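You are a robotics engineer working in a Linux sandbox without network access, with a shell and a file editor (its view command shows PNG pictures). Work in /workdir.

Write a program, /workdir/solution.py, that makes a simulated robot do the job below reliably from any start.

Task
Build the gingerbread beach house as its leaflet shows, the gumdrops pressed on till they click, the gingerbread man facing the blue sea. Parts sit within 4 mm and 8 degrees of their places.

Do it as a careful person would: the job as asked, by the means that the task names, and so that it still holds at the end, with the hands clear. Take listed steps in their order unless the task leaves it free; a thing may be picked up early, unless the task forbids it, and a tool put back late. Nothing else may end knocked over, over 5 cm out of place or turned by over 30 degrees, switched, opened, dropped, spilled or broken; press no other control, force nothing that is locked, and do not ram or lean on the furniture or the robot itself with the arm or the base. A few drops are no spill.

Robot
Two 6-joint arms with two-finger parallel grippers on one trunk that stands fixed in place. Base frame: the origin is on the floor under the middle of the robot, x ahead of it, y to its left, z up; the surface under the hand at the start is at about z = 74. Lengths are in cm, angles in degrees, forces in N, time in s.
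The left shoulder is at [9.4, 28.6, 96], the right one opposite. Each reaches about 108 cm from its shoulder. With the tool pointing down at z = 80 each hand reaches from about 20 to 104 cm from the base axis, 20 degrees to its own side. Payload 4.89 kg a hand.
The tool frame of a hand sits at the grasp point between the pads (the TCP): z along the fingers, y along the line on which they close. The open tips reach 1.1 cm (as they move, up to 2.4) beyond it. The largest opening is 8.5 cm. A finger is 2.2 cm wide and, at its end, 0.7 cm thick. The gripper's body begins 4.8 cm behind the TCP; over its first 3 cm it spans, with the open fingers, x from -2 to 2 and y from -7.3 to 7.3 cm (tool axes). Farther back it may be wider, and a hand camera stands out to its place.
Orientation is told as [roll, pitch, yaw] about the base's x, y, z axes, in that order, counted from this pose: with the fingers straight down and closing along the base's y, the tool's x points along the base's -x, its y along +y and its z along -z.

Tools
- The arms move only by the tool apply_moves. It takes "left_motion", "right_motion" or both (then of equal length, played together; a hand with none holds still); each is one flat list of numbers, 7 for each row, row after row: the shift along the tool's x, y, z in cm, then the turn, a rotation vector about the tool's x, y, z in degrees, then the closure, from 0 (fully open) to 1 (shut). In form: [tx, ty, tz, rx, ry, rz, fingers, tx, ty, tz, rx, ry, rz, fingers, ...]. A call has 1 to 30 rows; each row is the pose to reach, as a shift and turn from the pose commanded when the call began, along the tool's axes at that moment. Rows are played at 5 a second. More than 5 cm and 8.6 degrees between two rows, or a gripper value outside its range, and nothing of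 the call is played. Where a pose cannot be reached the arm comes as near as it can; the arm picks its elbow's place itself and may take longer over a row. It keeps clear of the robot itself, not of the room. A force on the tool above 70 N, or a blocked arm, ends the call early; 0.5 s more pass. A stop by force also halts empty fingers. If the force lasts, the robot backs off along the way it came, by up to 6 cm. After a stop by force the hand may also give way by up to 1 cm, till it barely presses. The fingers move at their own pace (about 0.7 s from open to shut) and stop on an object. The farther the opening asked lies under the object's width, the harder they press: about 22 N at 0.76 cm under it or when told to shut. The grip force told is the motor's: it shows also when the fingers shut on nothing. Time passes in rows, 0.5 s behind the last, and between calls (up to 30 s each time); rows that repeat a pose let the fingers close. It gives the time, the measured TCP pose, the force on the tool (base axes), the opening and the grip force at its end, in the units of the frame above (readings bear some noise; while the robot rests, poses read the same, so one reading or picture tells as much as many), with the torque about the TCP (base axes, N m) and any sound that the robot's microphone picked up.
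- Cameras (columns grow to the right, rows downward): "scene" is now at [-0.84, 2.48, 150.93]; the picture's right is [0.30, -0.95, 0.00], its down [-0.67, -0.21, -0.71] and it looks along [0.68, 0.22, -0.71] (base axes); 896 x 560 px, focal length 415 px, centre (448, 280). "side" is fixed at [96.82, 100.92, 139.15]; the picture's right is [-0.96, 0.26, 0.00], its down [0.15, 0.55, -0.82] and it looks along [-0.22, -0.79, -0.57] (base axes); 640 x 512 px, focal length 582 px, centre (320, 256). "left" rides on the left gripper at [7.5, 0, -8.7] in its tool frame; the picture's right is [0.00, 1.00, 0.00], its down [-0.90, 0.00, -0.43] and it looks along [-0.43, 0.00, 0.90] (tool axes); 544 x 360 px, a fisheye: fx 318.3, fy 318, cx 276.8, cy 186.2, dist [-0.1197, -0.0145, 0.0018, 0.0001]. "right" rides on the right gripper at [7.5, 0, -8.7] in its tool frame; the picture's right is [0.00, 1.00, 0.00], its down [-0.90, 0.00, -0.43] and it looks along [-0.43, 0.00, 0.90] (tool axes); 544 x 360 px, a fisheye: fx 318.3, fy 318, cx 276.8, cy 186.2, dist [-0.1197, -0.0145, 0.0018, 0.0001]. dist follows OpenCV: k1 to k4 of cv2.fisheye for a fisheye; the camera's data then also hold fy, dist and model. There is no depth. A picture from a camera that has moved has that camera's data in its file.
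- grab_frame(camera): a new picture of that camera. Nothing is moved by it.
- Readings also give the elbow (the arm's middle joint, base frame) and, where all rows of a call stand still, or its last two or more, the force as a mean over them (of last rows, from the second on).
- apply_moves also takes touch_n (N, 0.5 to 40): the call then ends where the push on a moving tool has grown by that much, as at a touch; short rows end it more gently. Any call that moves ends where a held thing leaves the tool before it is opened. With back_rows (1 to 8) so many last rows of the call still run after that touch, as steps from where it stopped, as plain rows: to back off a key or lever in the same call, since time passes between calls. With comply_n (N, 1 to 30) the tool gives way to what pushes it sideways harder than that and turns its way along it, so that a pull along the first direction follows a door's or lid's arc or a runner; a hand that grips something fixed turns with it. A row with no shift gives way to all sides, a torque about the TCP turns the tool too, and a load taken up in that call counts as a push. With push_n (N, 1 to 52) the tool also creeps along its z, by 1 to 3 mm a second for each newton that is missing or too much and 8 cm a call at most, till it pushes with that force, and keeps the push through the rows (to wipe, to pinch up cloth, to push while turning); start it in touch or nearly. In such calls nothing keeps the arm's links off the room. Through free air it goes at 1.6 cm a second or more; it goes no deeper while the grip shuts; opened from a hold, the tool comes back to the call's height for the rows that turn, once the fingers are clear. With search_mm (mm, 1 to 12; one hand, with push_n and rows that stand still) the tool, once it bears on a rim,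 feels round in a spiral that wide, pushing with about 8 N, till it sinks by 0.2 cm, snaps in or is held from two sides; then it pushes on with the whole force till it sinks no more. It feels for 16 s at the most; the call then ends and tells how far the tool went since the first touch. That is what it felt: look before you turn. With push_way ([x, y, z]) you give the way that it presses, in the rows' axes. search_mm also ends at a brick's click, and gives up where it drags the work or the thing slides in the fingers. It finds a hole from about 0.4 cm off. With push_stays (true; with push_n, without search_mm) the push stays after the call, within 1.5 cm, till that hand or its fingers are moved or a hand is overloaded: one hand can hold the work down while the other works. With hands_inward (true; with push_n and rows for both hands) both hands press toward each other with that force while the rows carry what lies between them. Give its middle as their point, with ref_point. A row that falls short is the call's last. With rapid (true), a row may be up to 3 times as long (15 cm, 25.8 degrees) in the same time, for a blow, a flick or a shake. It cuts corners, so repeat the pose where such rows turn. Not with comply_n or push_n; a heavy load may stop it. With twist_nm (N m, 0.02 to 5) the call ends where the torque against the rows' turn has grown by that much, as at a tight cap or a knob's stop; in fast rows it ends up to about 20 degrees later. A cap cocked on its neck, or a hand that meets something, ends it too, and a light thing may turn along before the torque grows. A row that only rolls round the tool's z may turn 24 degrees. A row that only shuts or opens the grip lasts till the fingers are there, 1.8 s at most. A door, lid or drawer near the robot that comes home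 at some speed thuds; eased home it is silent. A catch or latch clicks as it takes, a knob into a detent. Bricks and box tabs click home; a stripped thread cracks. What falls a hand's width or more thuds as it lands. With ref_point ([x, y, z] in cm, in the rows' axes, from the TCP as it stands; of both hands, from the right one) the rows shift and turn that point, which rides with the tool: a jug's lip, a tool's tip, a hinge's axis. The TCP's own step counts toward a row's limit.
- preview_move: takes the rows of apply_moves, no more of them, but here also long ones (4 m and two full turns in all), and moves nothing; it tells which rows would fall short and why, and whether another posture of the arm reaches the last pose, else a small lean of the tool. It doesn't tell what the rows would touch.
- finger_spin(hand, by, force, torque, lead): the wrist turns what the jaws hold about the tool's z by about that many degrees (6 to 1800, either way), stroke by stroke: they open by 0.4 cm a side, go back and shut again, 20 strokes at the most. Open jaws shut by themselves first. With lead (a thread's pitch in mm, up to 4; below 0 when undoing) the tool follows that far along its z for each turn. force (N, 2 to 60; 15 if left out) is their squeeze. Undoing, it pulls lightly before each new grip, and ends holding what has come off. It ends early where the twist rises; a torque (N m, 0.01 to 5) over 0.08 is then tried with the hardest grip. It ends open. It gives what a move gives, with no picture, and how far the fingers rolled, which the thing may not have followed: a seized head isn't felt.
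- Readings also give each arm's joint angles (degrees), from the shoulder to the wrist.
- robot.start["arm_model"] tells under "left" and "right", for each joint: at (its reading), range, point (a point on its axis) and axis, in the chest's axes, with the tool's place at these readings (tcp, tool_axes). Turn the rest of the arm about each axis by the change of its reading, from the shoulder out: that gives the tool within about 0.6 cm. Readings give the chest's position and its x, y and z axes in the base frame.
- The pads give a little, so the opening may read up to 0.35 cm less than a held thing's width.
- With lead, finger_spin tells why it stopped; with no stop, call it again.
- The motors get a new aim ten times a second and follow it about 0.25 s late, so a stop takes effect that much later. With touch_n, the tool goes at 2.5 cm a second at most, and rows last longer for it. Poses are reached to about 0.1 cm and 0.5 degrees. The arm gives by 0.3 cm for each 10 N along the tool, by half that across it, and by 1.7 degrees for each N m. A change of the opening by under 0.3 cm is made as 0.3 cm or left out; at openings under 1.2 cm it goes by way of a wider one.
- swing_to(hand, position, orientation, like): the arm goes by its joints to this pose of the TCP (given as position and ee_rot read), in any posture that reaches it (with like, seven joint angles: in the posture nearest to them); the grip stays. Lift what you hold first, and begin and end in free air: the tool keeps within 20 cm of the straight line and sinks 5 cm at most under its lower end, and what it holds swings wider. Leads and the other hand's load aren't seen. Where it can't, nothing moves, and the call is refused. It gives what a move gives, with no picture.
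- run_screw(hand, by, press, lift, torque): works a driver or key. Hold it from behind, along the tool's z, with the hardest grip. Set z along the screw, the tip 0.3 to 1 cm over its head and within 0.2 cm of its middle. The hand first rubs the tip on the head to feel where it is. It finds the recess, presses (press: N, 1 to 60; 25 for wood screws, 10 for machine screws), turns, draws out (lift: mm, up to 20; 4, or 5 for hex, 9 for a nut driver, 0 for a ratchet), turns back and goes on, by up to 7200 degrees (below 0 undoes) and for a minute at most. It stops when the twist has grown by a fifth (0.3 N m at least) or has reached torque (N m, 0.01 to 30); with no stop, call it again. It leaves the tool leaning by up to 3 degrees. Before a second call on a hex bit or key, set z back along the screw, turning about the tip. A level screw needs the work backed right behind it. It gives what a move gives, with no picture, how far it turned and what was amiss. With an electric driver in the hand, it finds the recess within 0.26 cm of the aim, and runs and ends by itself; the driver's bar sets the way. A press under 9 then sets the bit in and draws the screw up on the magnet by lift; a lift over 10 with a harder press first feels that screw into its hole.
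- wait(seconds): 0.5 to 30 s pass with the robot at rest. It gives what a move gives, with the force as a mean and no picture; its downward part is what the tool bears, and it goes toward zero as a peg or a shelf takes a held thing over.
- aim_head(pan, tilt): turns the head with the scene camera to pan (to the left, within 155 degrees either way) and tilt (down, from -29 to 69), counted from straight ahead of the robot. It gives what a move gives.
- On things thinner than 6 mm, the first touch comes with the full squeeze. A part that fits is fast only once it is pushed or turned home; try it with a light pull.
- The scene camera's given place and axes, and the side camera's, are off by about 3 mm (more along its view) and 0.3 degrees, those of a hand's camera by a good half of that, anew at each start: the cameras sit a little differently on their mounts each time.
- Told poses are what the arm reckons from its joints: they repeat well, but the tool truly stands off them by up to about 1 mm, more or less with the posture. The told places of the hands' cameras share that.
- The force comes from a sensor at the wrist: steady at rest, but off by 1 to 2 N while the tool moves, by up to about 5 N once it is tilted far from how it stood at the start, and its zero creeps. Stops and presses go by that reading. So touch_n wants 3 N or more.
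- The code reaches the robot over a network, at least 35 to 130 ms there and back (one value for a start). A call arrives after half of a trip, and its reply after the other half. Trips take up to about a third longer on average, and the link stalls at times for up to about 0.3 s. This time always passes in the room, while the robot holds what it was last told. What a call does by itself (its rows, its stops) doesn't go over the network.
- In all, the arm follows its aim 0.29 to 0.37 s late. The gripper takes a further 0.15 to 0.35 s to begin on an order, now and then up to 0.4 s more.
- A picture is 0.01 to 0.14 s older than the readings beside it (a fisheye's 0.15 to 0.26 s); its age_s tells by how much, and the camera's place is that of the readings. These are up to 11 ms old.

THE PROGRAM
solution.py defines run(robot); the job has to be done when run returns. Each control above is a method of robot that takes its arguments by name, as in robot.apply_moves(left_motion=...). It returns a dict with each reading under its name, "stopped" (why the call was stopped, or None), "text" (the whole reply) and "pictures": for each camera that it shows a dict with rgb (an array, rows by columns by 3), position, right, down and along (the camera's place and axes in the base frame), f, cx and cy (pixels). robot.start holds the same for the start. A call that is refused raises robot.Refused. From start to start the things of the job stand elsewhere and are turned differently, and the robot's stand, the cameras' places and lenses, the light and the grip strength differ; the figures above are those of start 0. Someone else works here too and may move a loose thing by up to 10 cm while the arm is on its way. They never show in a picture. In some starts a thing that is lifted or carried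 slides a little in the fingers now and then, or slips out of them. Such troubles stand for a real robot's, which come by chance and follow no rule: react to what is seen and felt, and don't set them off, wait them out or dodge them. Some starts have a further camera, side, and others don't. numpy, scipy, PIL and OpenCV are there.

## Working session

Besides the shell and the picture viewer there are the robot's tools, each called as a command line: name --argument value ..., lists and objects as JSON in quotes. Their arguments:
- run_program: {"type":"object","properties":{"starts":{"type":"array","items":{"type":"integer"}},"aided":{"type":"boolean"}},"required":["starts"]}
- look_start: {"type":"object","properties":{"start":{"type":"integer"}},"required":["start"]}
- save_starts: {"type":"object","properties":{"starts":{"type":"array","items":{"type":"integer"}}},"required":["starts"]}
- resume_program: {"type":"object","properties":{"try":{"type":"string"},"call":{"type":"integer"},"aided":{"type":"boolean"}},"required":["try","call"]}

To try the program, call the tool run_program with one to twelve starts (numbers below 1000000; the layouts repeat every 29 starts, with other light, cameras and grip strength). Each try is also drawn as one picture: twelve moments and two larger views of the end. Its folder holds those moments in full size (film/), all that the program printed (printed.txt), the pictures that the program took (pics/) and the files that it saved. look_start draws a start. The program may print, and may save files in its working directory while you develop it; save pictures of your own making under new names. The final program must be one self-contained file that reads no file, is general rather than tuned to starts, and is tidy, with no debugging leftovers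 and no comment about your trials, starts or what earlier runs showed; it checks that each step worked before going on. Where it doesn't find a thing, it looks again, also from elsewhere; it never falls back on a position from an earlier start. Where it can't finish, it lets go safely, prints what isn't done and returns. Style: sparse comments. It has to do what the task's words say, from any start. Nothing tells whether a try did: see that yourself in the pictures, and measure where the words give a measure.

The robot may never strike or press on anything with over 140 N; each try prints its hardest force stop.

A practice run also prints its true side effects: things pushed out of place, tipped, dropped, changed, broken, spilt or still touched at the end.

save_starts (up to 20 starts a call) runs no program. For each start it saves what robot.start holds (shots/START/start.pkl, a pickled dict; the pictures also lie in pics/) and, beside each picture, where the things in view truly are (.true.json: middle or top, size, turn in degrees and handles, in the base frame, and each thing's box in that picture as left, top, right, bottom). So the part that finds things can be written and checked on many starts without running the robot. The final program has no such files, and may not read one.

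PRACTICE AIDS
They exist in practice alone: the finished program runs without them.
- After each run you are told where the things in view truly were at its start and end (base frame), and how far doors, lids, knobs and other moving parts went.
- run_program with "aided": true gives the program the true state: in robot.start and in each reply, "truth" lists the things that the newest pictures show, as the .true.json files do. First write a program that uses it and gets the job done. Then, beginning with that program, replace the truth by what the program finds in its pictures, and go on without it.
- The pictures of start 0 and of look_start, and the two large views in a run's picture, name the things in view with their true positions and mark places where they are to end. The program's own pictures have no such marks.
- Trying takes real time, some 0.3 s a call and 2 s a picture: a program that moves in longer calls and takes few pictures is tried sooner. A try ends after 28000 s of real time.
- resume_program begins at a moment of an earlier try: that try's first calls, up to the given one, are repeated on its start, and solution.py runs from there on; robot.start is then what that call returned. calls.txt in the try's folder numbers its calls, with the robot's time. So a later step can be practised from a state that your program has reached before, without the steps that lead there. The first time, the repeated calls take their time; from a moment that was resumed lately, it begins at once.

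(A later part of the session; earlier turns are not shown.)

```bash
cd /workdir && cat src/30_vision.py
```

```text
# ---------------------------------------------------------------- pictures

SAND, MAT_GREEN = np.array([224.0, 194.0, 124.0]), np.array([90.0, 121.0, 86.0])


def ramp(value, low, high):
    return np.clip((value - low) / (high - low), 0, 1)


def likeness(rgb, colour):
    """How much (0 to 1) white-balanced pixels look like one of the kit's colours."""
    logs = np.log(rgb + 4)
    warm, yellow = logs[..., 0] - logs[..., 1], logs[..., 1] - logs[..., 2]
    dim = np.log(SAND[0]) - logs.max(-1)
    red = lambda: ramp(warm - yellow / 2, 0.25, 0.5)
    brown = lambda: ramp(warm, 0.22, 0.32) * ramp(yellow, 0.33, 0.5) * (1 - red())
    white = lambda: ramp(yellow, 0.29, 0.2) * ramp(abs(warm), 0.22, 0.12) * ramp(dim, 1.2, 0.9)
    green = lambda: ramp(warm, -0.4, -0.6) * ramp(yellow, 0.25, 0.4)
    classes = {
        "red": red, "brown": brown, "white": white, "green": green,
        "blue": lambda: ramp(warm, -0.15, -0.35) * ramp(yellow, 0.22, 0.1),
        "yellow": lambda: ramp(yellow - 2 * warm, 0.35, 0.6) * ramp(warm, -0.05, 0.08) * ramp(yellow, 0.65, 0.85),
        "mat": lambda: ramp(warm, -0.08, -0.18) * ramp(yellow, 0.1, 0.2) * (1 - green()),
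        "sand": lambda: ramp(abs(warm - 0.14), 0.13, 0.07) * ramp(abs(yellow - 0.42), 0.22, 0.14) * ramp(dim, 0.8, 0.5),
        "dark": lambda: ramp(warm, 0.0, 0.12) * ramp(yellow - dim / 4, 0.3, 0.15) * ramp(dim, 0.35, 0.6) * (1 - red()),
        "shade": lambda: ramp(dim, 0.0, 1.6),
        "candy": lambda: ramp(warm, -0.18, -0.08) * ramp(yellow - np.maximum(warm, 0) / 4, 0.29, 0.2) * ramp(dim, 1.6, 1.3),
        "mint": lambda: np.maximum(green(), ramp(dim, 0.45, 0.3) * ramp(warm, 0.1, 0.04) * ramp(yellow, -0.05, 0.03)),
        "iced": lambda: np.maximum(brown(), ramp(warm, -0.1, 0.0) * ramp(yellow - 1.4 * warm, 0.2, 0.12) * (1 - red())),
        "stripe": lambda: ramp(warm, 0.24, 0.34) * ramp(dim, 0.4, 0.65) * ramp(warm - yellow / 2, 0.7, 0.5),
        "bark": lambda: ramp(warm, 0.13, 0.21) * ramp(yellow + np.maximum(warm - 0.2, 0), 0.36, 0.48) * (1 - red()),
    }
    return classes[colour]().astype(np.float32)


class View:
    """A picture with its camera; usable marks the pixels that show the room, before is an older view from there."""

    def __init__(self, shot, balance=1.0):
        self.shot = shot
        self.rgb, self.maps = (shot["rgb"] * balance).astype(np.float32), {}
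        self.told = frame(shot["position"])
        self.told[:3, :3] = Rotation.from_matrix(np.c_[shot["right"], shot["down"], shot["along"]]).as_matrix()
        self.pose, self.before = self.told, None
        rows, columns = np.indices(self.rgb.shape[:2])
        self.usable = np.ones(rows.shape, np.uint8)
        if "dist" in shot:
            self.usable[np.hypot(columns - shot["cx"], rows - shot["cy"]) > 0.87 * shot["f"]] = 0

    @property
    def eye(self):
        return self.pose[:3, 3]

    def project(self, points):
        shot = self.shot
        local = (points - self.eye) @ self.pose[:3, :3]
        radius = np.maximum(np.hypot(local[..., 0], local[..., 1]), 1e-9)
        angle = np.minimum(np.arctan2(radius, local[..., 2]), 1.4)
        if "dist" in shot:
            reach = angle * np.polyval([*shot["dist"][::-1], 1.0], angle ** 2)
        else:
            reach = np.tan(angle)
        focal = [shot["f"], shot.get("fy", shot["f"])]
        return (local[..., :2] * (reach / radius)[..., None] * focal + [shot["cx"], shot["cy"]]).astype(np.float32)

    def map(self, colour):
        if colour not in self.maps:
            gaps = cv2.getStructuringElement(cv2.MORPH_ELLIPSE, (15, 15) if colour == "stripe" else (1, 1))
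            self.maps[colour] = cv2.morphologyEx(likeness(self.rgb, colour), cv2.MORPH_CLOSE, gaps)
        return self.maps[colour]

    def changed(self, points):
        """How surely (0 to 1) the points look other than they did before."""
        if self.before is None:
            return 1.0
        then, now = (np.log(pick(cv2.blur(view.rgb, (3, 3)), view.project(points)) + 4) for view in (self.before, self))
        return np.maximum(ramp(np.linalg.norm(now - then, axis=2), 0.15, 0.35), 1 - pick(self.before.usable, self.before.project(points)))

    def hide(self, points):
        """Marks what lies behind a convex body as unusable."""
        hull = cv2.convexHull(np.round(self.project(points)).astype(np.int32))
        cv2.fillConvexPoly(self.usable, hull, 0)
        cv2.polylines(self.usable, [hull], True, 0, 5)

    def unblocked(self, target, others):
        """A copy in which the places are unusable where the points others stand before the points target."""
        nearest = cKDTree(self.project(target)).query(self.project(others), distance_upper_bound=25)[1]
        behind = np.append(np.linalg.norm(target - self.eye, axis=1), 0)[nearest]
        return self.without(others[np.linalg.norm(others - self.eye, axis=1) < behind - 0.8], 0.25)

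    def without(self, points, radius):
        """A copy in which balls round the points are unusable."""
        view = copy.copy(self)
        view.usable, sizes = self.usable.copy(), radius * self.shot["f"] / np.linalg.norm(points - self.eye, axis=1)
        for pixel, size in zip(np.round(self.project(points)).astype(int).tolist(), sizes):
            cv2.circle(view.usable, pixel, round(size), 0, -1)
        return view

    def hide_fingers(self, pose, opening):
        for low, high in gripper_boxes(opening)[:5]:
            corners = np.array(list(itertools.product(*(np.linspace(a, b, 3) for a, b in zip(low, high)))))
            corners[:, 1] = np.maximum(corners[:, 1], 0)
            for side in (1, -1):
                self.hide(apply(pose, corners * [1, side, 1]))


def pick(image, pixels):
    """Samples an image at an array of pixel places; zero outside."""
    pixels = pixels if pixels.ndim == 3 else pixels[:, None]
    return cv2.remap(image, pixels[..., 0], pixels[..., 1], cv2.INTER_LINEAR)


def balance_on(views, colour, samples):
    """White-balances the views so that the sampled pixels take the colour; gives the factors."""
    if not len(samples):
        raise Trouble("the mat with the kit is not in sight")
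    factors = colour / np.median(samples, axis=0)
    for view in views:
        view.rgb, view.maps = (view.rgb * factors).astype(np.float32), {}
    return factors


def balance_on_mat(views):
    return balance_on(views, MAT_GREEN, np.concatenate([view.rgb[view.map("mat") * view.usable > 0.5] for view in views]))


def edge_offsets(view, shapes, pose, reach, floor=0.0):
    """Finds the shapes' outlines, above the height floor, within reach (cm) of where they should be.

    Gives the outline points, their outward directions across the line of sight, how far out
    the edge was found, that figure's weight (zero where no edge was found), and whether the
    point tells nothing because both its sides have the shape's colour.
    """
    eye = apply(inverse(pose), view.eye)
    pixel = np.linalg.norm(eye) / view.shot["f"]
    gap = 4
    count = int(reach / pixel * 2) + gap + 2
    steps = np.arange(-count, count + 1) * pixel / 2
    found = [(np.zeros((0, 3)), np.zeros((0, 3)), np.zeros(0), np.zeros(0), np.zeros(0, bool))]
    for shape in shapes:
        points, along, out = shape.contour(eye, max(0.18, 2.5 * pixel))
        across = unit(np.cross(along, points - eye))
        across *= np.sign((across * out).sum(1))[:, None]
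        points, along, across = apply(pose, points), along @ pose[:3, :3].T, across @ pose[:3, :3].T
        if not len(points):
            continue
        lines = points[:, None] + across[:, None] * steps[:, None]
        pixels = [view.project(lines + side * 0.8 * pixel * along[:, None]) for side in (0, -1, 1)]
        rgb = sum(pick(view.rgb, p) for p in pixels) / 3
        usable = ndimage.minimum_filter1d(pick(view.usable, pixels[0]), 2 * gap + 1, axis=1)
        change = np.linalg.norm(ndimage.gaussian_filter1d(rgb, 1.5, axis=1, order=1), axis=2)
        inside = ndimage.uniform_filter1d(likeness(rgb, shape.colour), 3, axis=1)
        blind = np.minimum(inside[:, count - gap], inside[:, count + gap]) > (2 if shape.colour == "shade" else 0.5)
        if shape.colour in STRICTER:
            merged = inside[:, count:].min(1) > 0.5
            inside[merged] = ndimage.uniform_filter1d(likeness(rgb[merged], STRICTER[shape.colour]), 3, axis=1)
        drop = np.maximum(np.roll(inside, gap, 1) - np.roll(inside, -gap, 1), 0) * usable
        peak = (change >= np.roll(change, 1, 1)) & (change >= np.roll(change, -1, 1)) & (abs(steps) <= reach)
        score = peak * drop * np.minimum(change / 4, 1) * np.exp(-(steps / reach) ** 2)
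        best, row = np.clip(score.argmax(1), 1, len(steps) - 2), np.arange(len(points))
        left, top, right = (change[row, best + i] for i in (-1, 0, 1))
        offset = steps[best] + pixel / 4 * (left - right) / np.minimum(left - 2 * top + right, -1e-6)
        weight = ramp(drop[row, best] * np.minimum(top / 4, 1), 0.12, 0.5) * (score[row, best] > 0)
        seen = (usable[:, count] > 0) & (points[:, 2] > floor)
        found.append([column[seen] for column in (points, across, offset, weight / (0.7 * pixel), blind)])
    return tuple(np.concatenate(column) for column in zip(*found))


def motion_rows(points, across, about):
    """How the offsets change with a twist in the axes of the pose about."""
    local, across = apply(inverse(about), points), across @ about[:3, :3]
    return np.c_[across, np.cross(local, across)]


def robust_solve(rows, offsets, weights, spread, sofar, tolerance):
    """Least squares that sets outliers aside; sofar + the answer stays within about spread."""
    step = np.zeros(len(spread))
    for widen in (4, 2, 1, 1, 1):
        trust = weights / (1 + ((offsets - rows @ step) / (tolerance * widen)) ** 2)
        system = np.r_[rows * trust[:, None], np.diag(1 / spread)]
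        step = np.linalg.lstsq(system, np.r_[offsets * trust, -sofar / spread], rcond=None)[0]
    return step


def freedom(shift, turn):
    return np.r_[np.broadcast_to(shift, 3), np.radians(np.broadcast_to(turn, 3))] + 1e-6


def refine(shapes, pose, views, spread, reach=0.8, axes=None, floor=0.0, squash=0.0, telling=0.3):
    """Fits a pose to the outlines in the views; gives it and the share of the outline found.

    spread tells how far it may go along and about the axes (those of the base if not given);
    squash is by what share a grip may have narrowed the thing along their y; at least the
    share telling of the outline counts, even where it lies against its own colour.
    """
    axes = frame(pose[:3, 3]) if axes is None else axes
    total = np.zeros(8)
    for near in (reach, reach, reach / 2, reach / 2, 0.25, 0.16, 0.16):
        near = max(near, 0.16)
        narrowed = axes @ np.diag([1, 1 - squash + total[6], 1, 1]) @ inverse(axes) @ pose
        found = [edge_offsets(view, shapes, narrowed, near, floor) for view in views]
        points, across, offsets, weights, blind = (np.concatenate(column) for column in zip(*found))
        stretch = apply(inverse(axes), points)[:, 1] * (across @ axes[:3, 1])
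        # The last unknown is how much fatter than its model the thing looks.
        rows = np.c_[motion_rows(points, across, axes), stretch, np.ones(len(points))]
        step = robust_solve(rows, offsets, weights / 3, np.r_[spread, squash + 1e-6, 0.02], np.r_[total[:7], 0], near / 3)
        pose = axes @ twist(step) @ inverse(axes) @ pose
        total += step
    agree = (weights > 0) / (1 + ((offsets - rows @ step) / 0.1) ** 2)
    return pose, agree.sum() / max(np.maximum(agree, ~blind).sum(), telling * len(agree), 12)


def calibrate(board, views):
    """Fits the board's pose and the camera's true seat on the hand to the board's holes."""
    fix, total = np.eye(4), np.zeros(12)
    spread = np.r_[freedom(3, (0.15, 0.15, 10)), freedom(0.25, 0.25)]
    for near in (0.7, 0.7, 0.4, 0.25, 0.16, 0.16):
        found = []
        for view in views:
            view.pose = view.told @ fix
            points, across, offsets, weights, _ = edge_offsets(view, BOARD.openings, board, near)
            rows = np.c_[motion_rows(points, across, board), -motion_rows(points, across, view.pose)]
            found.append((np.c_[rows, np.ones(len(rows))], offsets, weights))
        rows, offsets, weights = (np.concatenate(column) for column in zip(*found))
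        step = robust_solve(rows, offsets, weights / 3, np.r_[spread, 0.05], np.r_[total, 0], near / 2)
        board, fix = board @ twist(step[:6]), fix @ twist(step[6:12])
        total += step[:12]
    for view in views:
        view.pose = view.told @ fix
    return board, fix, np.mean((weights > 0) & (abs(offsets - rows @ step) < 0.09))


class Slices:
    """Level cuts through the room round a place: how much of each colour the views agree on."""

    def __init__(self, views, centre, length, width, cell=0.25):
        self.views, self.centre, self.cell = views, centre, cell
        x, y = np.meshgrid(np.arange(-length / 2, length / 2, cell), np.arange(-width / 2, width / 2, cell))
        self.points = apply(centre, np.dstack([x, y, np.zeros_like(x)]))
        self.free = np.ones(x.shape, np.uint8)
        self.cuts = {}

    def cut(self, colour, height):
        key = colour, round(height, 1)
        if key not in self.cuts:
            points = self.points * [1, 1, 0] + key[1] * UP
            total, weights = np.zeros((2, *self.free.shape), np.float32)
            for view in self.views:
                pixels = view.project(points)
                weight = pick(view.usable, pixels) * (30 / np.linalg.norm(points - view.eye, axis=2)) ** 4
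                total += weight * pick(view.map(colour), pixels) * view.changed(points)
                weights += weight
            self.cuts[key] = total / (weights + 0.02 * weights.max() + 1e-9)
        return self.cuts[key]

    def exclude(self, points, margin=0.6):
        corner = apply(inverse(self.centre), self.points[0, 0])
        cells = np.round((apply(inverse(self.centre), points) - corner)[:, :2] / self.cell).astype(np.int32)
        hull = cv2.convexHull(cells)
        cv2.fillConvexPoly(self.free, hull, 0)
        cv2.polylines(self.free, [hull], True, 0, int(2 * margin / self.cell) + 1)

    def stencils(self, kind, rest, heights):
        """For each cut and colour: where the part at rest should show, and a rim where it should not."""
        half = int((np.linalg.norm(apply(rest, kind.cloud)[:, :2], axis=1).max() + 1.5) / self.cell)
        clouds = [(solid.colour, apply(rest, solid.surface(0.6 * self.cell))) for solid in kind.solids]
        for height in heights:
            masks = {}
            for colour, cloud in clouds:
                cells = np.round(cloud[abs(cloud[:, 2] - height) < 0.15, :2] / self.cell).astype(int) + half
                if len(cells):
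                    masks.setdefault(colour, np.zeros((2 * half + 1,) * 2, bool))[cells[:, 1], cells[:, 0]] = True
            for colour, mask in masks.items():
                mask = ndimage.binary_fill_holes(mask)
                distance = ndimage.distance_transform_edt(~mask) * self.cell
                rim = (distance > 0.2) & (distance < 1.0)
                yield colour, height, (mask / mask.sum() - rim / rim.sum()).astype(np.float32)

    def find(self, kind, rest, count=1):
        """The best matches (score, pose) of a part that rests so, tried at all turns."""
        standing = rest[2, 2] > 0.99
        stencils = list(self.stencils(kind, rest, rest[2, 3] + np.array(kind.cuts) if standing else [apply(rest, kind.middle)[2]]))
        half = len(stencils[0][2]) // 2
        best, turns = np.zeros((2, *self.free.shape))
        for yaw in np.arange(0, 360 / (kind.symmetry or 72) if standing else 360, 20 * self.cell):
            turn = cv2.getRotationMatrix2D((half, half), -yaw, 1)
            score = self.free * np.mean([
                cv2.filter2D(self.cut(colour, height) ** 2, -1, cv2.warpAffine(stencil, turn, stencil.shape),
                             borderType=cv2.BORDER_CONSTANT) for colour, height, stencil in stencils], axis=0)
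            turns[score > best] = yaw
            best = np.maximum(best, score)
        return [(best[cell], frame(self.points[cell] * [1, 1, 0], heading(self.centre) + turns[cell]) @ rest)
                for cell in self.peaks(best, 0.08, count)]

    def matches(self, kind, rests, count):
        """The best (score, pose, floor) for count parts of a kind, with some to spare; rests pairs poses with floors."""
        matches = [(*match, floor) for rest, floor in rests for match in self.find(kind, rest, count + 3)]
        return sorted(matches, key=lambda match: -match[0])[:count + 3 + len(rests) // 2]

    def fill(self, kind, heights, blocked, count):
        """The best matches (score, pose) of a part that may be turned in any way; blocked tells where it cannot be."""
        rng = np.random.default_rng(0)
        grid = self.points * [1, 1, 0] + heights[:, None, None, None] * UP
        seen = np.array([self.cut(kind.tint, height) for height in heights]) ** 2
        seen[blocked(grid)] = -0.3
        odds = (np.maximum(seen, 0) ** 2 * self.free).ravel().astype(float) + 1e-12
        probes, signs = kind.probes(rng)

        def rate(places, turns, volume):
            cells = ((places - grid[0, 0, 0]).astype(np.float32)[..., None] + turns.astype(np.float32) @ probes) / self.cell + 0.5
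            return volume.take(np.ravel_multi_index(cells.astype(int).swapaxes(0, 1)[::-1], volume.shape, mode="clip")) @ signs

        places = grid.reshape(-1, 3)[rng.choice(len(odds), 30000, p=odds / odds.sum())]
        turns = Rotation.random(len(places), rng).as_matrix()
        for keep, stride in ((1500, 0.7), (500, 0.4), (200, 0.2), (120, 0.1)):
            volume = ndimage.gaussian_filter(seen, 0.6 * stride / self.cell)
            scores = rate(places, turns, volume)
            best = np.argsort(-scores)[:keep]
            places, turns, scores = places[best], turns[best], scores[best]
            for _ in range(60):
                steps = rng.normal(0, stride, (keep, 6)) * (rng.random((keep, 6)) < 0.5)
                moved = places + steps[:, :3], Rotation.from_rotvec(steps[:, 3:] / 3).as_matrix() @ turns
                tried = rate(*moved, volume)
                better = tried > scores
                places[better], turns[better], scores[better] = moved[0][better], moved[1][better], tried[better]
        matches, trees = [], []
        for index in np.argsort(-scores):
            pose = frame(places[index])
            pose[:3, :3] = turns[index]
            pose = pose @ frame(-kind.middle)
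            if len(matches) < count and all(tree.query(apply(pose, kind.cloud))[0].max() > 0.4 + kind.size / 12 for tree in trees):
                matches.append((scores[index], pose))
                trees.append(cKDTree(apply(pose, kind.cloud)))
        return matches + [(score, kind.reversed(pose)) for score, pose in matches[:4] if not kind.wing]

    def blobs(self, kind, ground, count):
        """The middles of the largest bodies of a kind's colour."""
        heights = ground + np.arange(-0.5, 9, 0.8)
        mass = np.array([ndimage.gaussian_filter(ramp(self.cut(kind.tint, height), 0.35, 0.8),
                                                 (0.5 + kind.size / 7) / self.cell) for height in heights])
        total = mass.sum(0) * self.free
        log('blobs', [(round(float(total[c]), 2), unkit(self.points[c])[:2].round().tolist()) for c in self.peaks(total, 0.02, 5)])
        return [self.points[cell] * [1, 1, 0] + UP * np.average(heights, weights=mass[:, cell[0], cell[1]] ** 2)
                for cell in self.peaks(total, 0.02, count)]

    def peaks(self, score, least, count):
        cells = np.argwhere((score == ndimage.maximum_filter(score, int(3 / self.cell))) & (score > least))
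        return sorted(map(tuple, cells), key=lambda cell: -score[cell])[:count]

    def mat(self, ground):
        """The corners of the green mat."""
        labels, count = ndimage.label(ndimage.binary_opening(self.cut("mat", ground) > 0.5, iterations=2))
        if not count:
            raise Trouble("the mat with the kit is not in sight")
        sizes = np.bincount(labels.ravel())[1:]
        largest = sizes.argmax() + 1
        close = ndimage.distance_transform_edt(labels != largest) * self.cell < 6
        kept = [label for label in np.unique(labels[close]) if label and sizes[label - 1] * self.cell ** 2 > 10]
        return cv2.boxPoints(cv2.minAreaRect(self.points[np.isin(labels, kept), :2].astype(np.float32)))


def nearest_views(views, point, count):
    seeing = [view for view in views if pick(view.usable, view.project(point[None])).all()]
    return sorted(seeing, key=lambda view: np.linalg.norm(view.eye - point))[:count]


def outside_by(polygon, points):
    """How far points lie outside a convex polygon."""
    along = unit(np.roll(polygon, -1, 0) - polygon)
    normals = along[:, ::-1] * [1, -1]
    normals *= np.sign((normals * (polygon - polygon.mean(0))).sum(1))[:, None]
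    return (points[..., :2] @ normals.T - (normals * polygon).sum(1)).max(-1)


def agreement(kind, pose, view, floor):
    """The share of a part's outline that a view confirms; 1 if next to none of it is in sight."""
    if len(edge_offsets(view, kind.shapes, pose, 0.16, floor)[0]) < 15:
        return 1.0
    return refine(kind.shapes, pose, [view], freedom(0, 0), 0.16, floor=floor)[1]


def settle(kind, pose, views, floor):
    """Fits a roughly known part; one in no holder may also lean or lie. Gives (pose, share) pairs, the likelier first."""
    centre = frame(apply(pose, kind.middle))
    if floor is None:
        pose = refine(kind.shapes, pose, views, freedom(0.5, 8), 0.5, centre, telling=0.7)[0]
        return [refine(kind.shapes, pose, views, freedom(0.5, 8), 0.3, centre, telling=0.7)]
    level = refine(kind.shapes, pose, views, freedom((1, 1, 0.5), (0.1, 0.1, 5)), 0.5, centre, floor, telling=0.45 if floor else 0.7)
    small = kind.size < 2
    if floor or level[1] < 0.1 or (level[1] > 0.72 and not small):
        return [level]
    centre = frame(apply(level[0], kind.middle))
    guesses = [centre @ frame(yaw=yaw) @ frame(pitch=lean) @ frame(yaw=-yaw) @ inverse(centre) @ level[0]
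               for lean in ((35, 90, 180) if small else (14,)) for yaw in range(0, 360, 45)]
    for reach in (0.6, 0.3):
        free = max((refine(kind.shapes, guess, views, freedom(1, 15), reach, centre, telling=0.7) for guess in guesses),
                   key=lambda fit: fit[1])
        guesses = [free[0]]
    return [free, level] if free[1] > level[1] + 0.06 else [level, free]


def face_forward(pose, views):
    """The man's pose, turned so that his iced side is toward its -y."""
    x, z = np.meshgrid(np.arange(-0.5, 0.51, 0.1), np.arange(1.5, 5.11, 0.1))
    icing = []
    for side in (-1, 1):
        points = apply(pose, np.c_[x.ravel(), np.full(x.size, 0.3 * side), z.ravel()])
        shares = []
        for view in views:
            pixels = view.project(points)
            if unit(view.eye - points[0]) @ pose[:3, 1] * side > 0.3 and pick(view.usable, pixels).all():
                shares.append(np.mean(pick(view.map("brown"), pixels) < 0.6))
        icing.append(np.median(shares) if shares else 0.06)
    log('icing', icing)
    return pose if icing[0] >= icing[1] else pose @ frame(yaw=180)
```

```bash
cd /workdir && cat src/20_motion.py src/40_plan.py
```

```text
# ---------------------------------------------------------------- arm and gripper

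SHOULDER = np.array([6.0, 42.0, 96.0])
REACH = 81.2
ASIDE, RIGHT_ASIDE = (40, 55, 110), (40, -40, 110)
MEETING, SLANT = frame((56, 10, 104), 25), frame(roll=45)
FULL_OPENING = 8.5


def wrist_links(pose):
    """The left arm's swivel, and its wrist's middle and the link before it as seen from the shoulder."""
    z = pose[:3, 2]
    wrist = pose[:3, 3] - 24.21 * z - SHOULDER
    swivel = np.arctan2(wrist[1], wrist[0]) + np.arcsin(13.39 / max(np.hypot(*wrist[:2]), 14.0))
    c, s = np.cos(swivel), np.sin(swivel)
    return swivel, wrist, unit(np.array([-z[2] * c, -z[2] * s, z[0] * c + z[1] * s]))


def posture(pose):
    """The left arm's stretch from shoulder to wrist, its swivel and its last joint's angle."""
    swivel, wrist, link = wrist_links(pose)
    rest = wrist - 9.97 * link
    roll = np.arctan2(link @ pose[:3, 1], -link @ pose[:3, 0])
    return np.hypot(rest[0] * np.cos(swivel) + rest[1] * np.sin(swivel), rest[2]), np.degrees(swivel), -np.degrees(roll)


def wrist_room(pose, cloud, level):
    """How far the wrist's housings stay from the points and over the level."""
    swivel, wrist, link = wrist_links(pose)
    left = np.array([-np.sin(swivel), np.cos(swivel), 0])
    centres = SHOULDER + wrist + np.array([along * link for along in (2, -4, -12)]
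                                          + [across * left - 9.97 * link for across in (-2, 5, 10, 16)])
    near = cloud[cloud[:, 2] > centres[:, 2].min() - 8]
    return min(np.linalg.norm(near[:, None] - centres, axis=2).min(initial=99), centres[:, 2].min() - level) - 5.0


def reachable(pose, margin=0.0):
    stretch, _, roll = posture(pose)
    return 22 < stretch < REACH - margin and abs(roll) < 168


def within_reach(pose):
    inward = unit((SHOULDER - pose[:3, 3]) * [1, 1, 0])
    while posture(pose)[0] > REACH:
        pose = shifted(pose, 0.25 * inward)
    return pose


def tool_angles(pose):
    """Yaw, pitch and roll, with the yaw unwound the way the last joint has to go."""
    roll, pitch, yaw = Rotation.from_matrix((pose @ DOWNWARD)[:3, :3]).as_euler("xyz", degrees=True)
    _, swivel, joint = posture(pose)
    return np.array([yaw + 360 * round((swivel + joint - yaw) / 360), pitch, roll])


def between(a, b, step):
    start, end = tool_angles(a), tool_angles(b)
    way = b[:3, 3] - a[:3, 3]
    count = int(max(np.linalg.norm(way) / step, np.linalg.norm(end - start) / 7.0)) + 1
    return [frame(a[:3, 3] + way * t, *(start + (end - start) * t)) @ DOWNWARD for t in np.arange(1, count + 1) / count]


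def shortest_way(a, b, step):
    way = inverse(a) @ b
    distance, angle = difference(a, b)
    count = int(max(distance / step, angle / 7.0)) + 1
    return [a @ twist(np.r_[way[:3, 3], np.radians(rotation_vector(way))] * t) for t in np.arange(1, count + 1) / count]


def tip_depth(opening):
    """How far the fingertips stand beyond the TCP."""
    return np.sqrt(5.75 ** 2 - (opening / 2 - 0.57) ** 2) - 3.3


def gripper_boxes(opening):
    """Boxes round the hand as (x, |y|, z) bounds in the tool frame; the first two are the fingers."""
    tip, gap = tip_depth(opening), opening / 2
    return np.array([
        [(-1.1, gap, tip - 0.6), (1.1, gap + 0.7, tip)],
        [(-1.1, gap, tip - 3.75), (1.1, gap + 1.25, tip - 0.6)],
        [(-1.45, gap, tip - 4.8), (1.45, gap + 2.4, tip - 3.75)],
        [(-1.45, gap, tip - 6.0), (1.45, gap + 3.5, tip - 4.8)],
        [(-1.95, -1, tip - 7.4), (1.95, min(gap + 5.0, 7.7), tip - 6.0)],
        [(-1.95, -1, -10.4), (1.95, min(6.5 + gap / 2, 7.7), tip - 7.4)],
        [(-5.8, -1, -15.0), (3.9, 4.0, -8.2)],
        [(3.9, -1, -12.5), (10.2, 3.0, -7.8)],
        [(-6.5, -1, -31.0), (6.5, 6.5, -15.0)],
    ])


def hand_cloud(pose, opening):
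    """Points all through the hand."""
    points = np.concatenate([list(itertools.product(*(np.linspace(a, b, int(b - a) + 2) for a, b in zip(low, high))))
                             for low, high in gripper_boxes(opening)])
    return apply(pose, np.concatenate([points, points * [1, -1, 1]]))


def clearances(pose, opening, cloud):
    """For each of the hand's boxes, its distance from the points; negative where they reach into it."""
    local = (cloud - pose[:3, 3]).astype(np.float32) @ pose[:3, :3].astype(np.float32)
    x, y, z = local[:, 0], abs(local[:, 1]), local[:, 2]
    near = (y < 9.5) & (x > -8.5) & (x < 12) & (z < 4.5)
    x, y, z = x[near], y[near], z[near]
    rooms = []
    for low, high in gripper_boxes(opening).astype(np.float32):
        slab = (z > low[2] - 2) & (z < high[2] + 2) & (y < high[1] + 2)
        out = np.array([np.maximum(a - v[slab], v[slab] - b) for a, b, v in zip(low, high, (x, y, z))])
        rooms.append((np.linalg.norm(np.maximum(out, 0), axis=0) + np.minimum(out.max(0), 0)).min(initial=2.0))
    return np.array(rooms)


def height_over(pose, opening, level):
    """How far the fingers, and the rest of the hand, stay over a level."""
    boxes = gripper_boxes(opening)
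    boxes[:, 0, 1] = -boxes[:, 1, 1]
    lowest = np.minimum(boxes[:, 0] * pose[2, :3], boxes[:, 1] * pose[2, :3]).sum(1) + pose[2, 3] - level
    return lowest[:2].min(), lowest[2:].min()


def fingertips(pose, opening):
    """Points along the edges of both fingertips."""
    ys = np.array([opening / 2, opening / 2 + 0.7])
    return apply(pose, list(itertools.product(np.linspace(-1.1, 1.1, 5), [*ys, *-ys], [tip_depth(opening)])))


class Hand:
    """Moves one tool through absolute poses and keeps its newest readings."""

    def __init__(self, robot, side):
        self.robot, self.side = robot, side
        self.opening = robot.start[side + "_grip_width"]
        self.heard = ""
        self.read(robot.start)

    def read(self, reply):
        side = self.side
        roll, pitch, yaw = reply[side + "_ee_rot"]
        self.pose = frame(reply[side + "_position"], yaw, pitch, roll) @ DOWNWARD
        self.width, self.squeeze = reply[side + "_grip_width"], reply[side + "_finger_force"]
        self.stopped = reply["stopped"]
        self.heard += str(reply.get("heard", ""))

    def play(self, poses, **options):
        closure = float(np.clip(1 - self.opening / FULL_OPENING, 0, 1))
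        rows = []
        for pose in poses:
            step = inverse(self.pose) @ pose
            rows += [*map(float, step[:3, 3]), *map(float, rotation_vector(step)), closure]
        self.read(self.robot.apply_moves(**{self.side + "_motion": rows}, **options))

    def follow(self, poses, **options):
        """Plays the poses; tells whether it got through them without a stop."""
        for first in range(0, len(poses), 30):
            self.play(poses[first:first + 30], **options)
            if self.stopped:
                return False
        return True

    def move(self, goal, step=4.5, rest=0, **options):
        way = between if self.side == "left" else shortest_way
        return self.follow(way(self.pose, goal, step) + [goal] * rest, **options)

    def grip(self, opening):
        self.opening = opening
        self.play([self.pose] * 3)

    def push_down(self, force, rows=5, **options):
        self.play([self.pose] * rows, push_n=force, push_way=self.downward(), **options)

    def downward(self):
        return [float(x) for x in -self.pose[2, :3]]

    def holds(self):
        return self.squeeze > 2 and self.width > max(self.opening, 0.25)


# ---------------------------------------------------------------- choosing grasps

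TILTS = (0, 8, -8, 14, -14, 20, -20, 26, -26, 32, -32, 38, -38, 44, -44, 50, -50, 56, -56)
SPARE, BACK = 1.2, 3.5
COMFORT = np.array([0.2, 0.7, 0.9, 0.9, 1.2, 1.2, 1.5, 1.5, 1.8])
PAD = np.array(list(itertools.product(np.linspace(-1.1, 1.1, 12), np.linspace(0, 3.7, 38))))


def backed(pose, by):
    return shifted(pose, -by * pose[:3, 2])


def height_along(pose, width, cloud):
    """How far the points near the fingertips reach up along the fingers."""
    tips = apply(pose, (0, 0, tip_depth(width)))
    return ((tips - cloud) @ pose[:3, 2])[np.linalg.norm(cloud - tips, axis=1) < 4].max(initial=0)


def grasp_pose(band, width, yaw, tilt):
    """The tool pose, over a part's origin, whose pads cover the band of heights evenly."""
    sin, cos = np.sin(np.radians(tilt)), np.cos(np.radians(tilt))
    tip = band[0] + 1.1 * abs(sin)
    ahead, heights = PAD[:, 0] * cos - PAD[:, 1] * sin, tip + PAD[:, 0] * sin + PAD[:, 1] * cos
    return frame(yaw=yaw) @ tool((-ahead[heights < band[1]].mean(), 0, tip), 0, tilt) @ frame((0, 0, -tip_depth(width)))


class Grasp:
    """A tool pose in a part's frame, the part's width there, the fingers' opening for it and its drawback."""

    def __init__(self, pose, width, spare=SPARE, drawback=0.0):
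        self.pose, self.width, self.opening, self.drawback = pose, width, width + spare, drawback


def grasps(kind, pose, snug=False):
    """All grasps from which a part can be stood upright; snug ones are off centre or barely open."""
    if pose[2, 2] > 0.6 or kind.wing:
        widths = {yaw: kind.widths[None] for yaw in np.arange(0, 360, 7.5 if snug else 15)} if None in kind.widths else kind.widths
        variants = [(ahead, spare) for ahead in (0, -0.5, 0.5) for spare in (SPARE, 0.65)] if snug else [(0, SPARE)]
        return [Grasp(frame(yaw=yaw) @ frame((ahead, 0, 0)) @ grasp_pose(kind.band, width, 0, tilt), width, spare,
                      3 * (abs(ahead) + SPARE - spare))
                for yaw, width in widths.items() for tilt in TILTS + (4, -4, 11, -11, 17, -17) * snug
                for ahead, spare in variants if not ahead or abs(tilt) < 35]
    if not kind.flank or pose[2, 2] < -0.6:
        return []
    width, underside = kind.widths[None], frame(yaw=underside_of(kind, pose))
    return [Grasp(underside @ tool((kind.girth - 0.1, 0, kind.flank), 0, tilt) @ frame((1.1, 0, -tip_depth(width)), turn),
                  width, spare, 3 * (SPARE - spare))
            for tilt in ((61, 65) if kind.top < 3 else (40, 46, 52, 58)) for turn in (0, 180) for spare in (SPARE, 0.65)]


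def underside_of(kind, pose):
    """The direction, about a lying part's z axis, in which its underside faces."""
    angle = np.degrees(np.arctan2(-pose[2, 1], -pose[2, 0]))
    return 90 * np.sign(angle) if kind.symmetry else angle


def lying_grasps(kind, pose):
    """Grasps of a part that has fallen over; a round one that is upside down is taken so as to lay it on its side."""
    if pose[2, 2] < -0.6 and kind.flank:
        width = kind.widths[None]
        return [Grasp(frame((0, 0, 0.7), roll=180) @ tool((0, 0, 0), yaw, tilt) @ frame((0, 0, -tip_depth(width))), width)
                for yaw in range(0, 360, 15) for tilt in (42, -42, 48, -48)]
    if abs(pose[2, 2]) > 0.6:
        return []
    lying, band = frame(yaw=underside_of(kind, pose), pitch=-90), (max(0.1 - kind.girth, -0.5), 0.3)
    return [Grasp(lying @ frame((z, x, 0)) @ grasp_pose(band, width, yaw + turn, tilt), width, spare, rank / 2 + 3 * (SPARE - spare))
            for rank, (x, z, yaw, width) in enumerate(kind.spans) for turn in (0, 180)
            for tilt in (TILTS[:7] if kind.flank else [0]) for spare in (SPARE, 0.65)]


def rough_grasps(kind, pose):
    """Grasps from above across whatever a part offers as it rests; they hold well enough to carry it into the open."""
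    cloud = apply(pose, np.concatenate([solid.surface(0.2) for solid in kind.solids]))
    lowest, options = cloud[:, 2].min() + 0.12, {}
    for yaw in range(0, 180, 10):
        axes = frame(cloud.mean(0) * [1, 1, 0], yaw)
        local = apply(inverse(axes), cloud)
        for x, depth in itertools.product(np.arange(local[:, 0].min(), local[:, 0].max() + 0.3, 0.5), (1.1, 2.0)):
            lane = local[abs(local[:, 0] - x) < 1.5]
            tip = max(lane[:, 2].max() - depth, lowest)
            padded = lane[(abs(lane[:, 0] - x) < 0.8) & (lane[:, 2] > tip + 0.25)]
            if not len(padded):
                continue
            near, far = padded[:, 1].min(), padded[:, 1].max()
            first, second = (padded[abs(padded[:, 1] - y) < 0.06] for y in (near, far))
            askew = cKDTree(first[:, ::2]).query(second[:, ::2])[0].min() / max(far - near, 0.1)
            wedge = np.ptp(lane[lane[:, 2] > tip - 0.1, 1]) - (far - near)
            if 0.45 < far - near < FULL_OPENING - 0.7 and askew < 0.3 and wedge < 0.3:
                at, band = axes @ frame((x, (near + far) / 2, 0)), (tip, min(padded[:, 2].max(), tip + 1.5))
                options[yaw, x, tip] = at, band, far - near, abs(x) + 8 * askew + 6 * wedge
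    return [Grasp(inverse(pose) @ at @ grasp_pose(band, width, turn, tilt), width, spare, drawback + 3 * (SPARE - spare))
            for at, band, width, drawback in options.values() for turn in (0, 180) for tilt in (0, 14, -14, 26, -26)
            for spare in (SPARE, 0.65) if width + spare < FULL_OPENING]


def corner_grasps():
    """Grasps of the deck's handle from any side; they hold well enough to drag it."""
    corners = DECK.solids[1].rings[0]
    return [Grasp(grasp_pose(DECK.band, width, yaw, tilt), width)
            for yaw in range(0, 360, 10) for width in [np.ptp(apply(frame(yaw=-yaw), corners)[:, 1])] for tilt in TILTS]


def turns(kind):
    count = kind.symmetry or 24
    return [frame(yaw=360 * i / count) for i in range(count)]


class Site:
    """Rates tool poses near some spots: reach, lean, and room on the way down.

    things and clutter are points to keep clear of; floor gives the ground's height under and
    round points; snags are tool poses at which the fingers have met something before.
    """

    def __init__(self, things, clutter, floor, snags, spots, rise):
        cloud = np.concatenate([things, clutter])
        self.cloud = cloud[cKDTree(spots).query(cloud)[0] < 24]
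        self.things, self.floor, self.snags, self.rise, self.costs = things[::4], floor, snags, rise, {}
        self.ground = floor(things, 0).max()

    def cost(self, pose, opening):
        key = (np.round(pose, 2) + 0.0).tobytes(), opening
        if key not in self.costs:
            self.costs[key] = self.rate(pose, opening)
        return self.costs[key]

    def rate(self, pose, opening):
        top = shifted(pose, self.rise * UP)
        snags = sum(np.linalg.norm(snag[:3, 3] - pose[:3, 3]) < 0.4 and abs(snag[:3, 1] @ pose[:3, 1]) > 0.95 for snag in self.snags)
        if not all(map(reachable, (pose, top, backed(pose, BACK)))) or pose[2, 2] > -0.4 or snags > 1:
            return np.inf
        tips = fingertips(pose, opening)
        if (tips[:, 2] < self.floor(tips, 0.1) - 0.05).any():
            return np.inf
        rooms = np.full(len(COMFORT), 2.0)
        rooms[-1] = min(height_over(pose, opening, self.ground)[1] - 0.5, wrist_room(pose, self.things, self.ground + 4))
        hover = backed(top, BACK)
        for passed in (pose, backed(pose, 2.5), backed(pose, 5), top, backed(top, BACK / 2), hover, shifted(hover, 3 * UP)):
            rooms = np.minimum(rooms, clearances(passed, opening, self.cloud))
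            if rooms.min() <= 0.1:
                return np.inf
        stretch, _, roll = posture(top)
        tightness = (np.maximum(1 - rooms / COMFORT, 0) ** 2).max()
        low_camera = max(-pose[2, 0] - 0.45, 0)
        doubts = snags + int((tips[:, 2] < self.floor(tips, 0.5) - 0.05).any())
        return ((leaning(pose) / 30) ** 2 + 4 * low_camera + 8 * tightness + 6 * doubts
                + max(stretch - 78, 0) / 3 + abs(roll) / 200)


def best_grasp(options, own, pose, places, here, there):
    """The cheapest (cost, grasp, place) that works both where the part is and where it goes."""
    rated = [(here.cost(pose @ grasp.pose, grasp.opening) + grasp.drawback, grasp) for grasp in options]
    best = (np.inf, None, None)
    for cost, grasp in sorted(rated, key=lambda entry: entry[0]):
        if cost >= best[0]:
            break
        if clearances(grasp.pose, grasp.opening, own).min() > 0.08:
            for place in places:
                total = cost + there.cost(place @ grasp.pose, grasp.opening)
                if total < best[0]:
                    best = (total, grasp, place)
    return best
```

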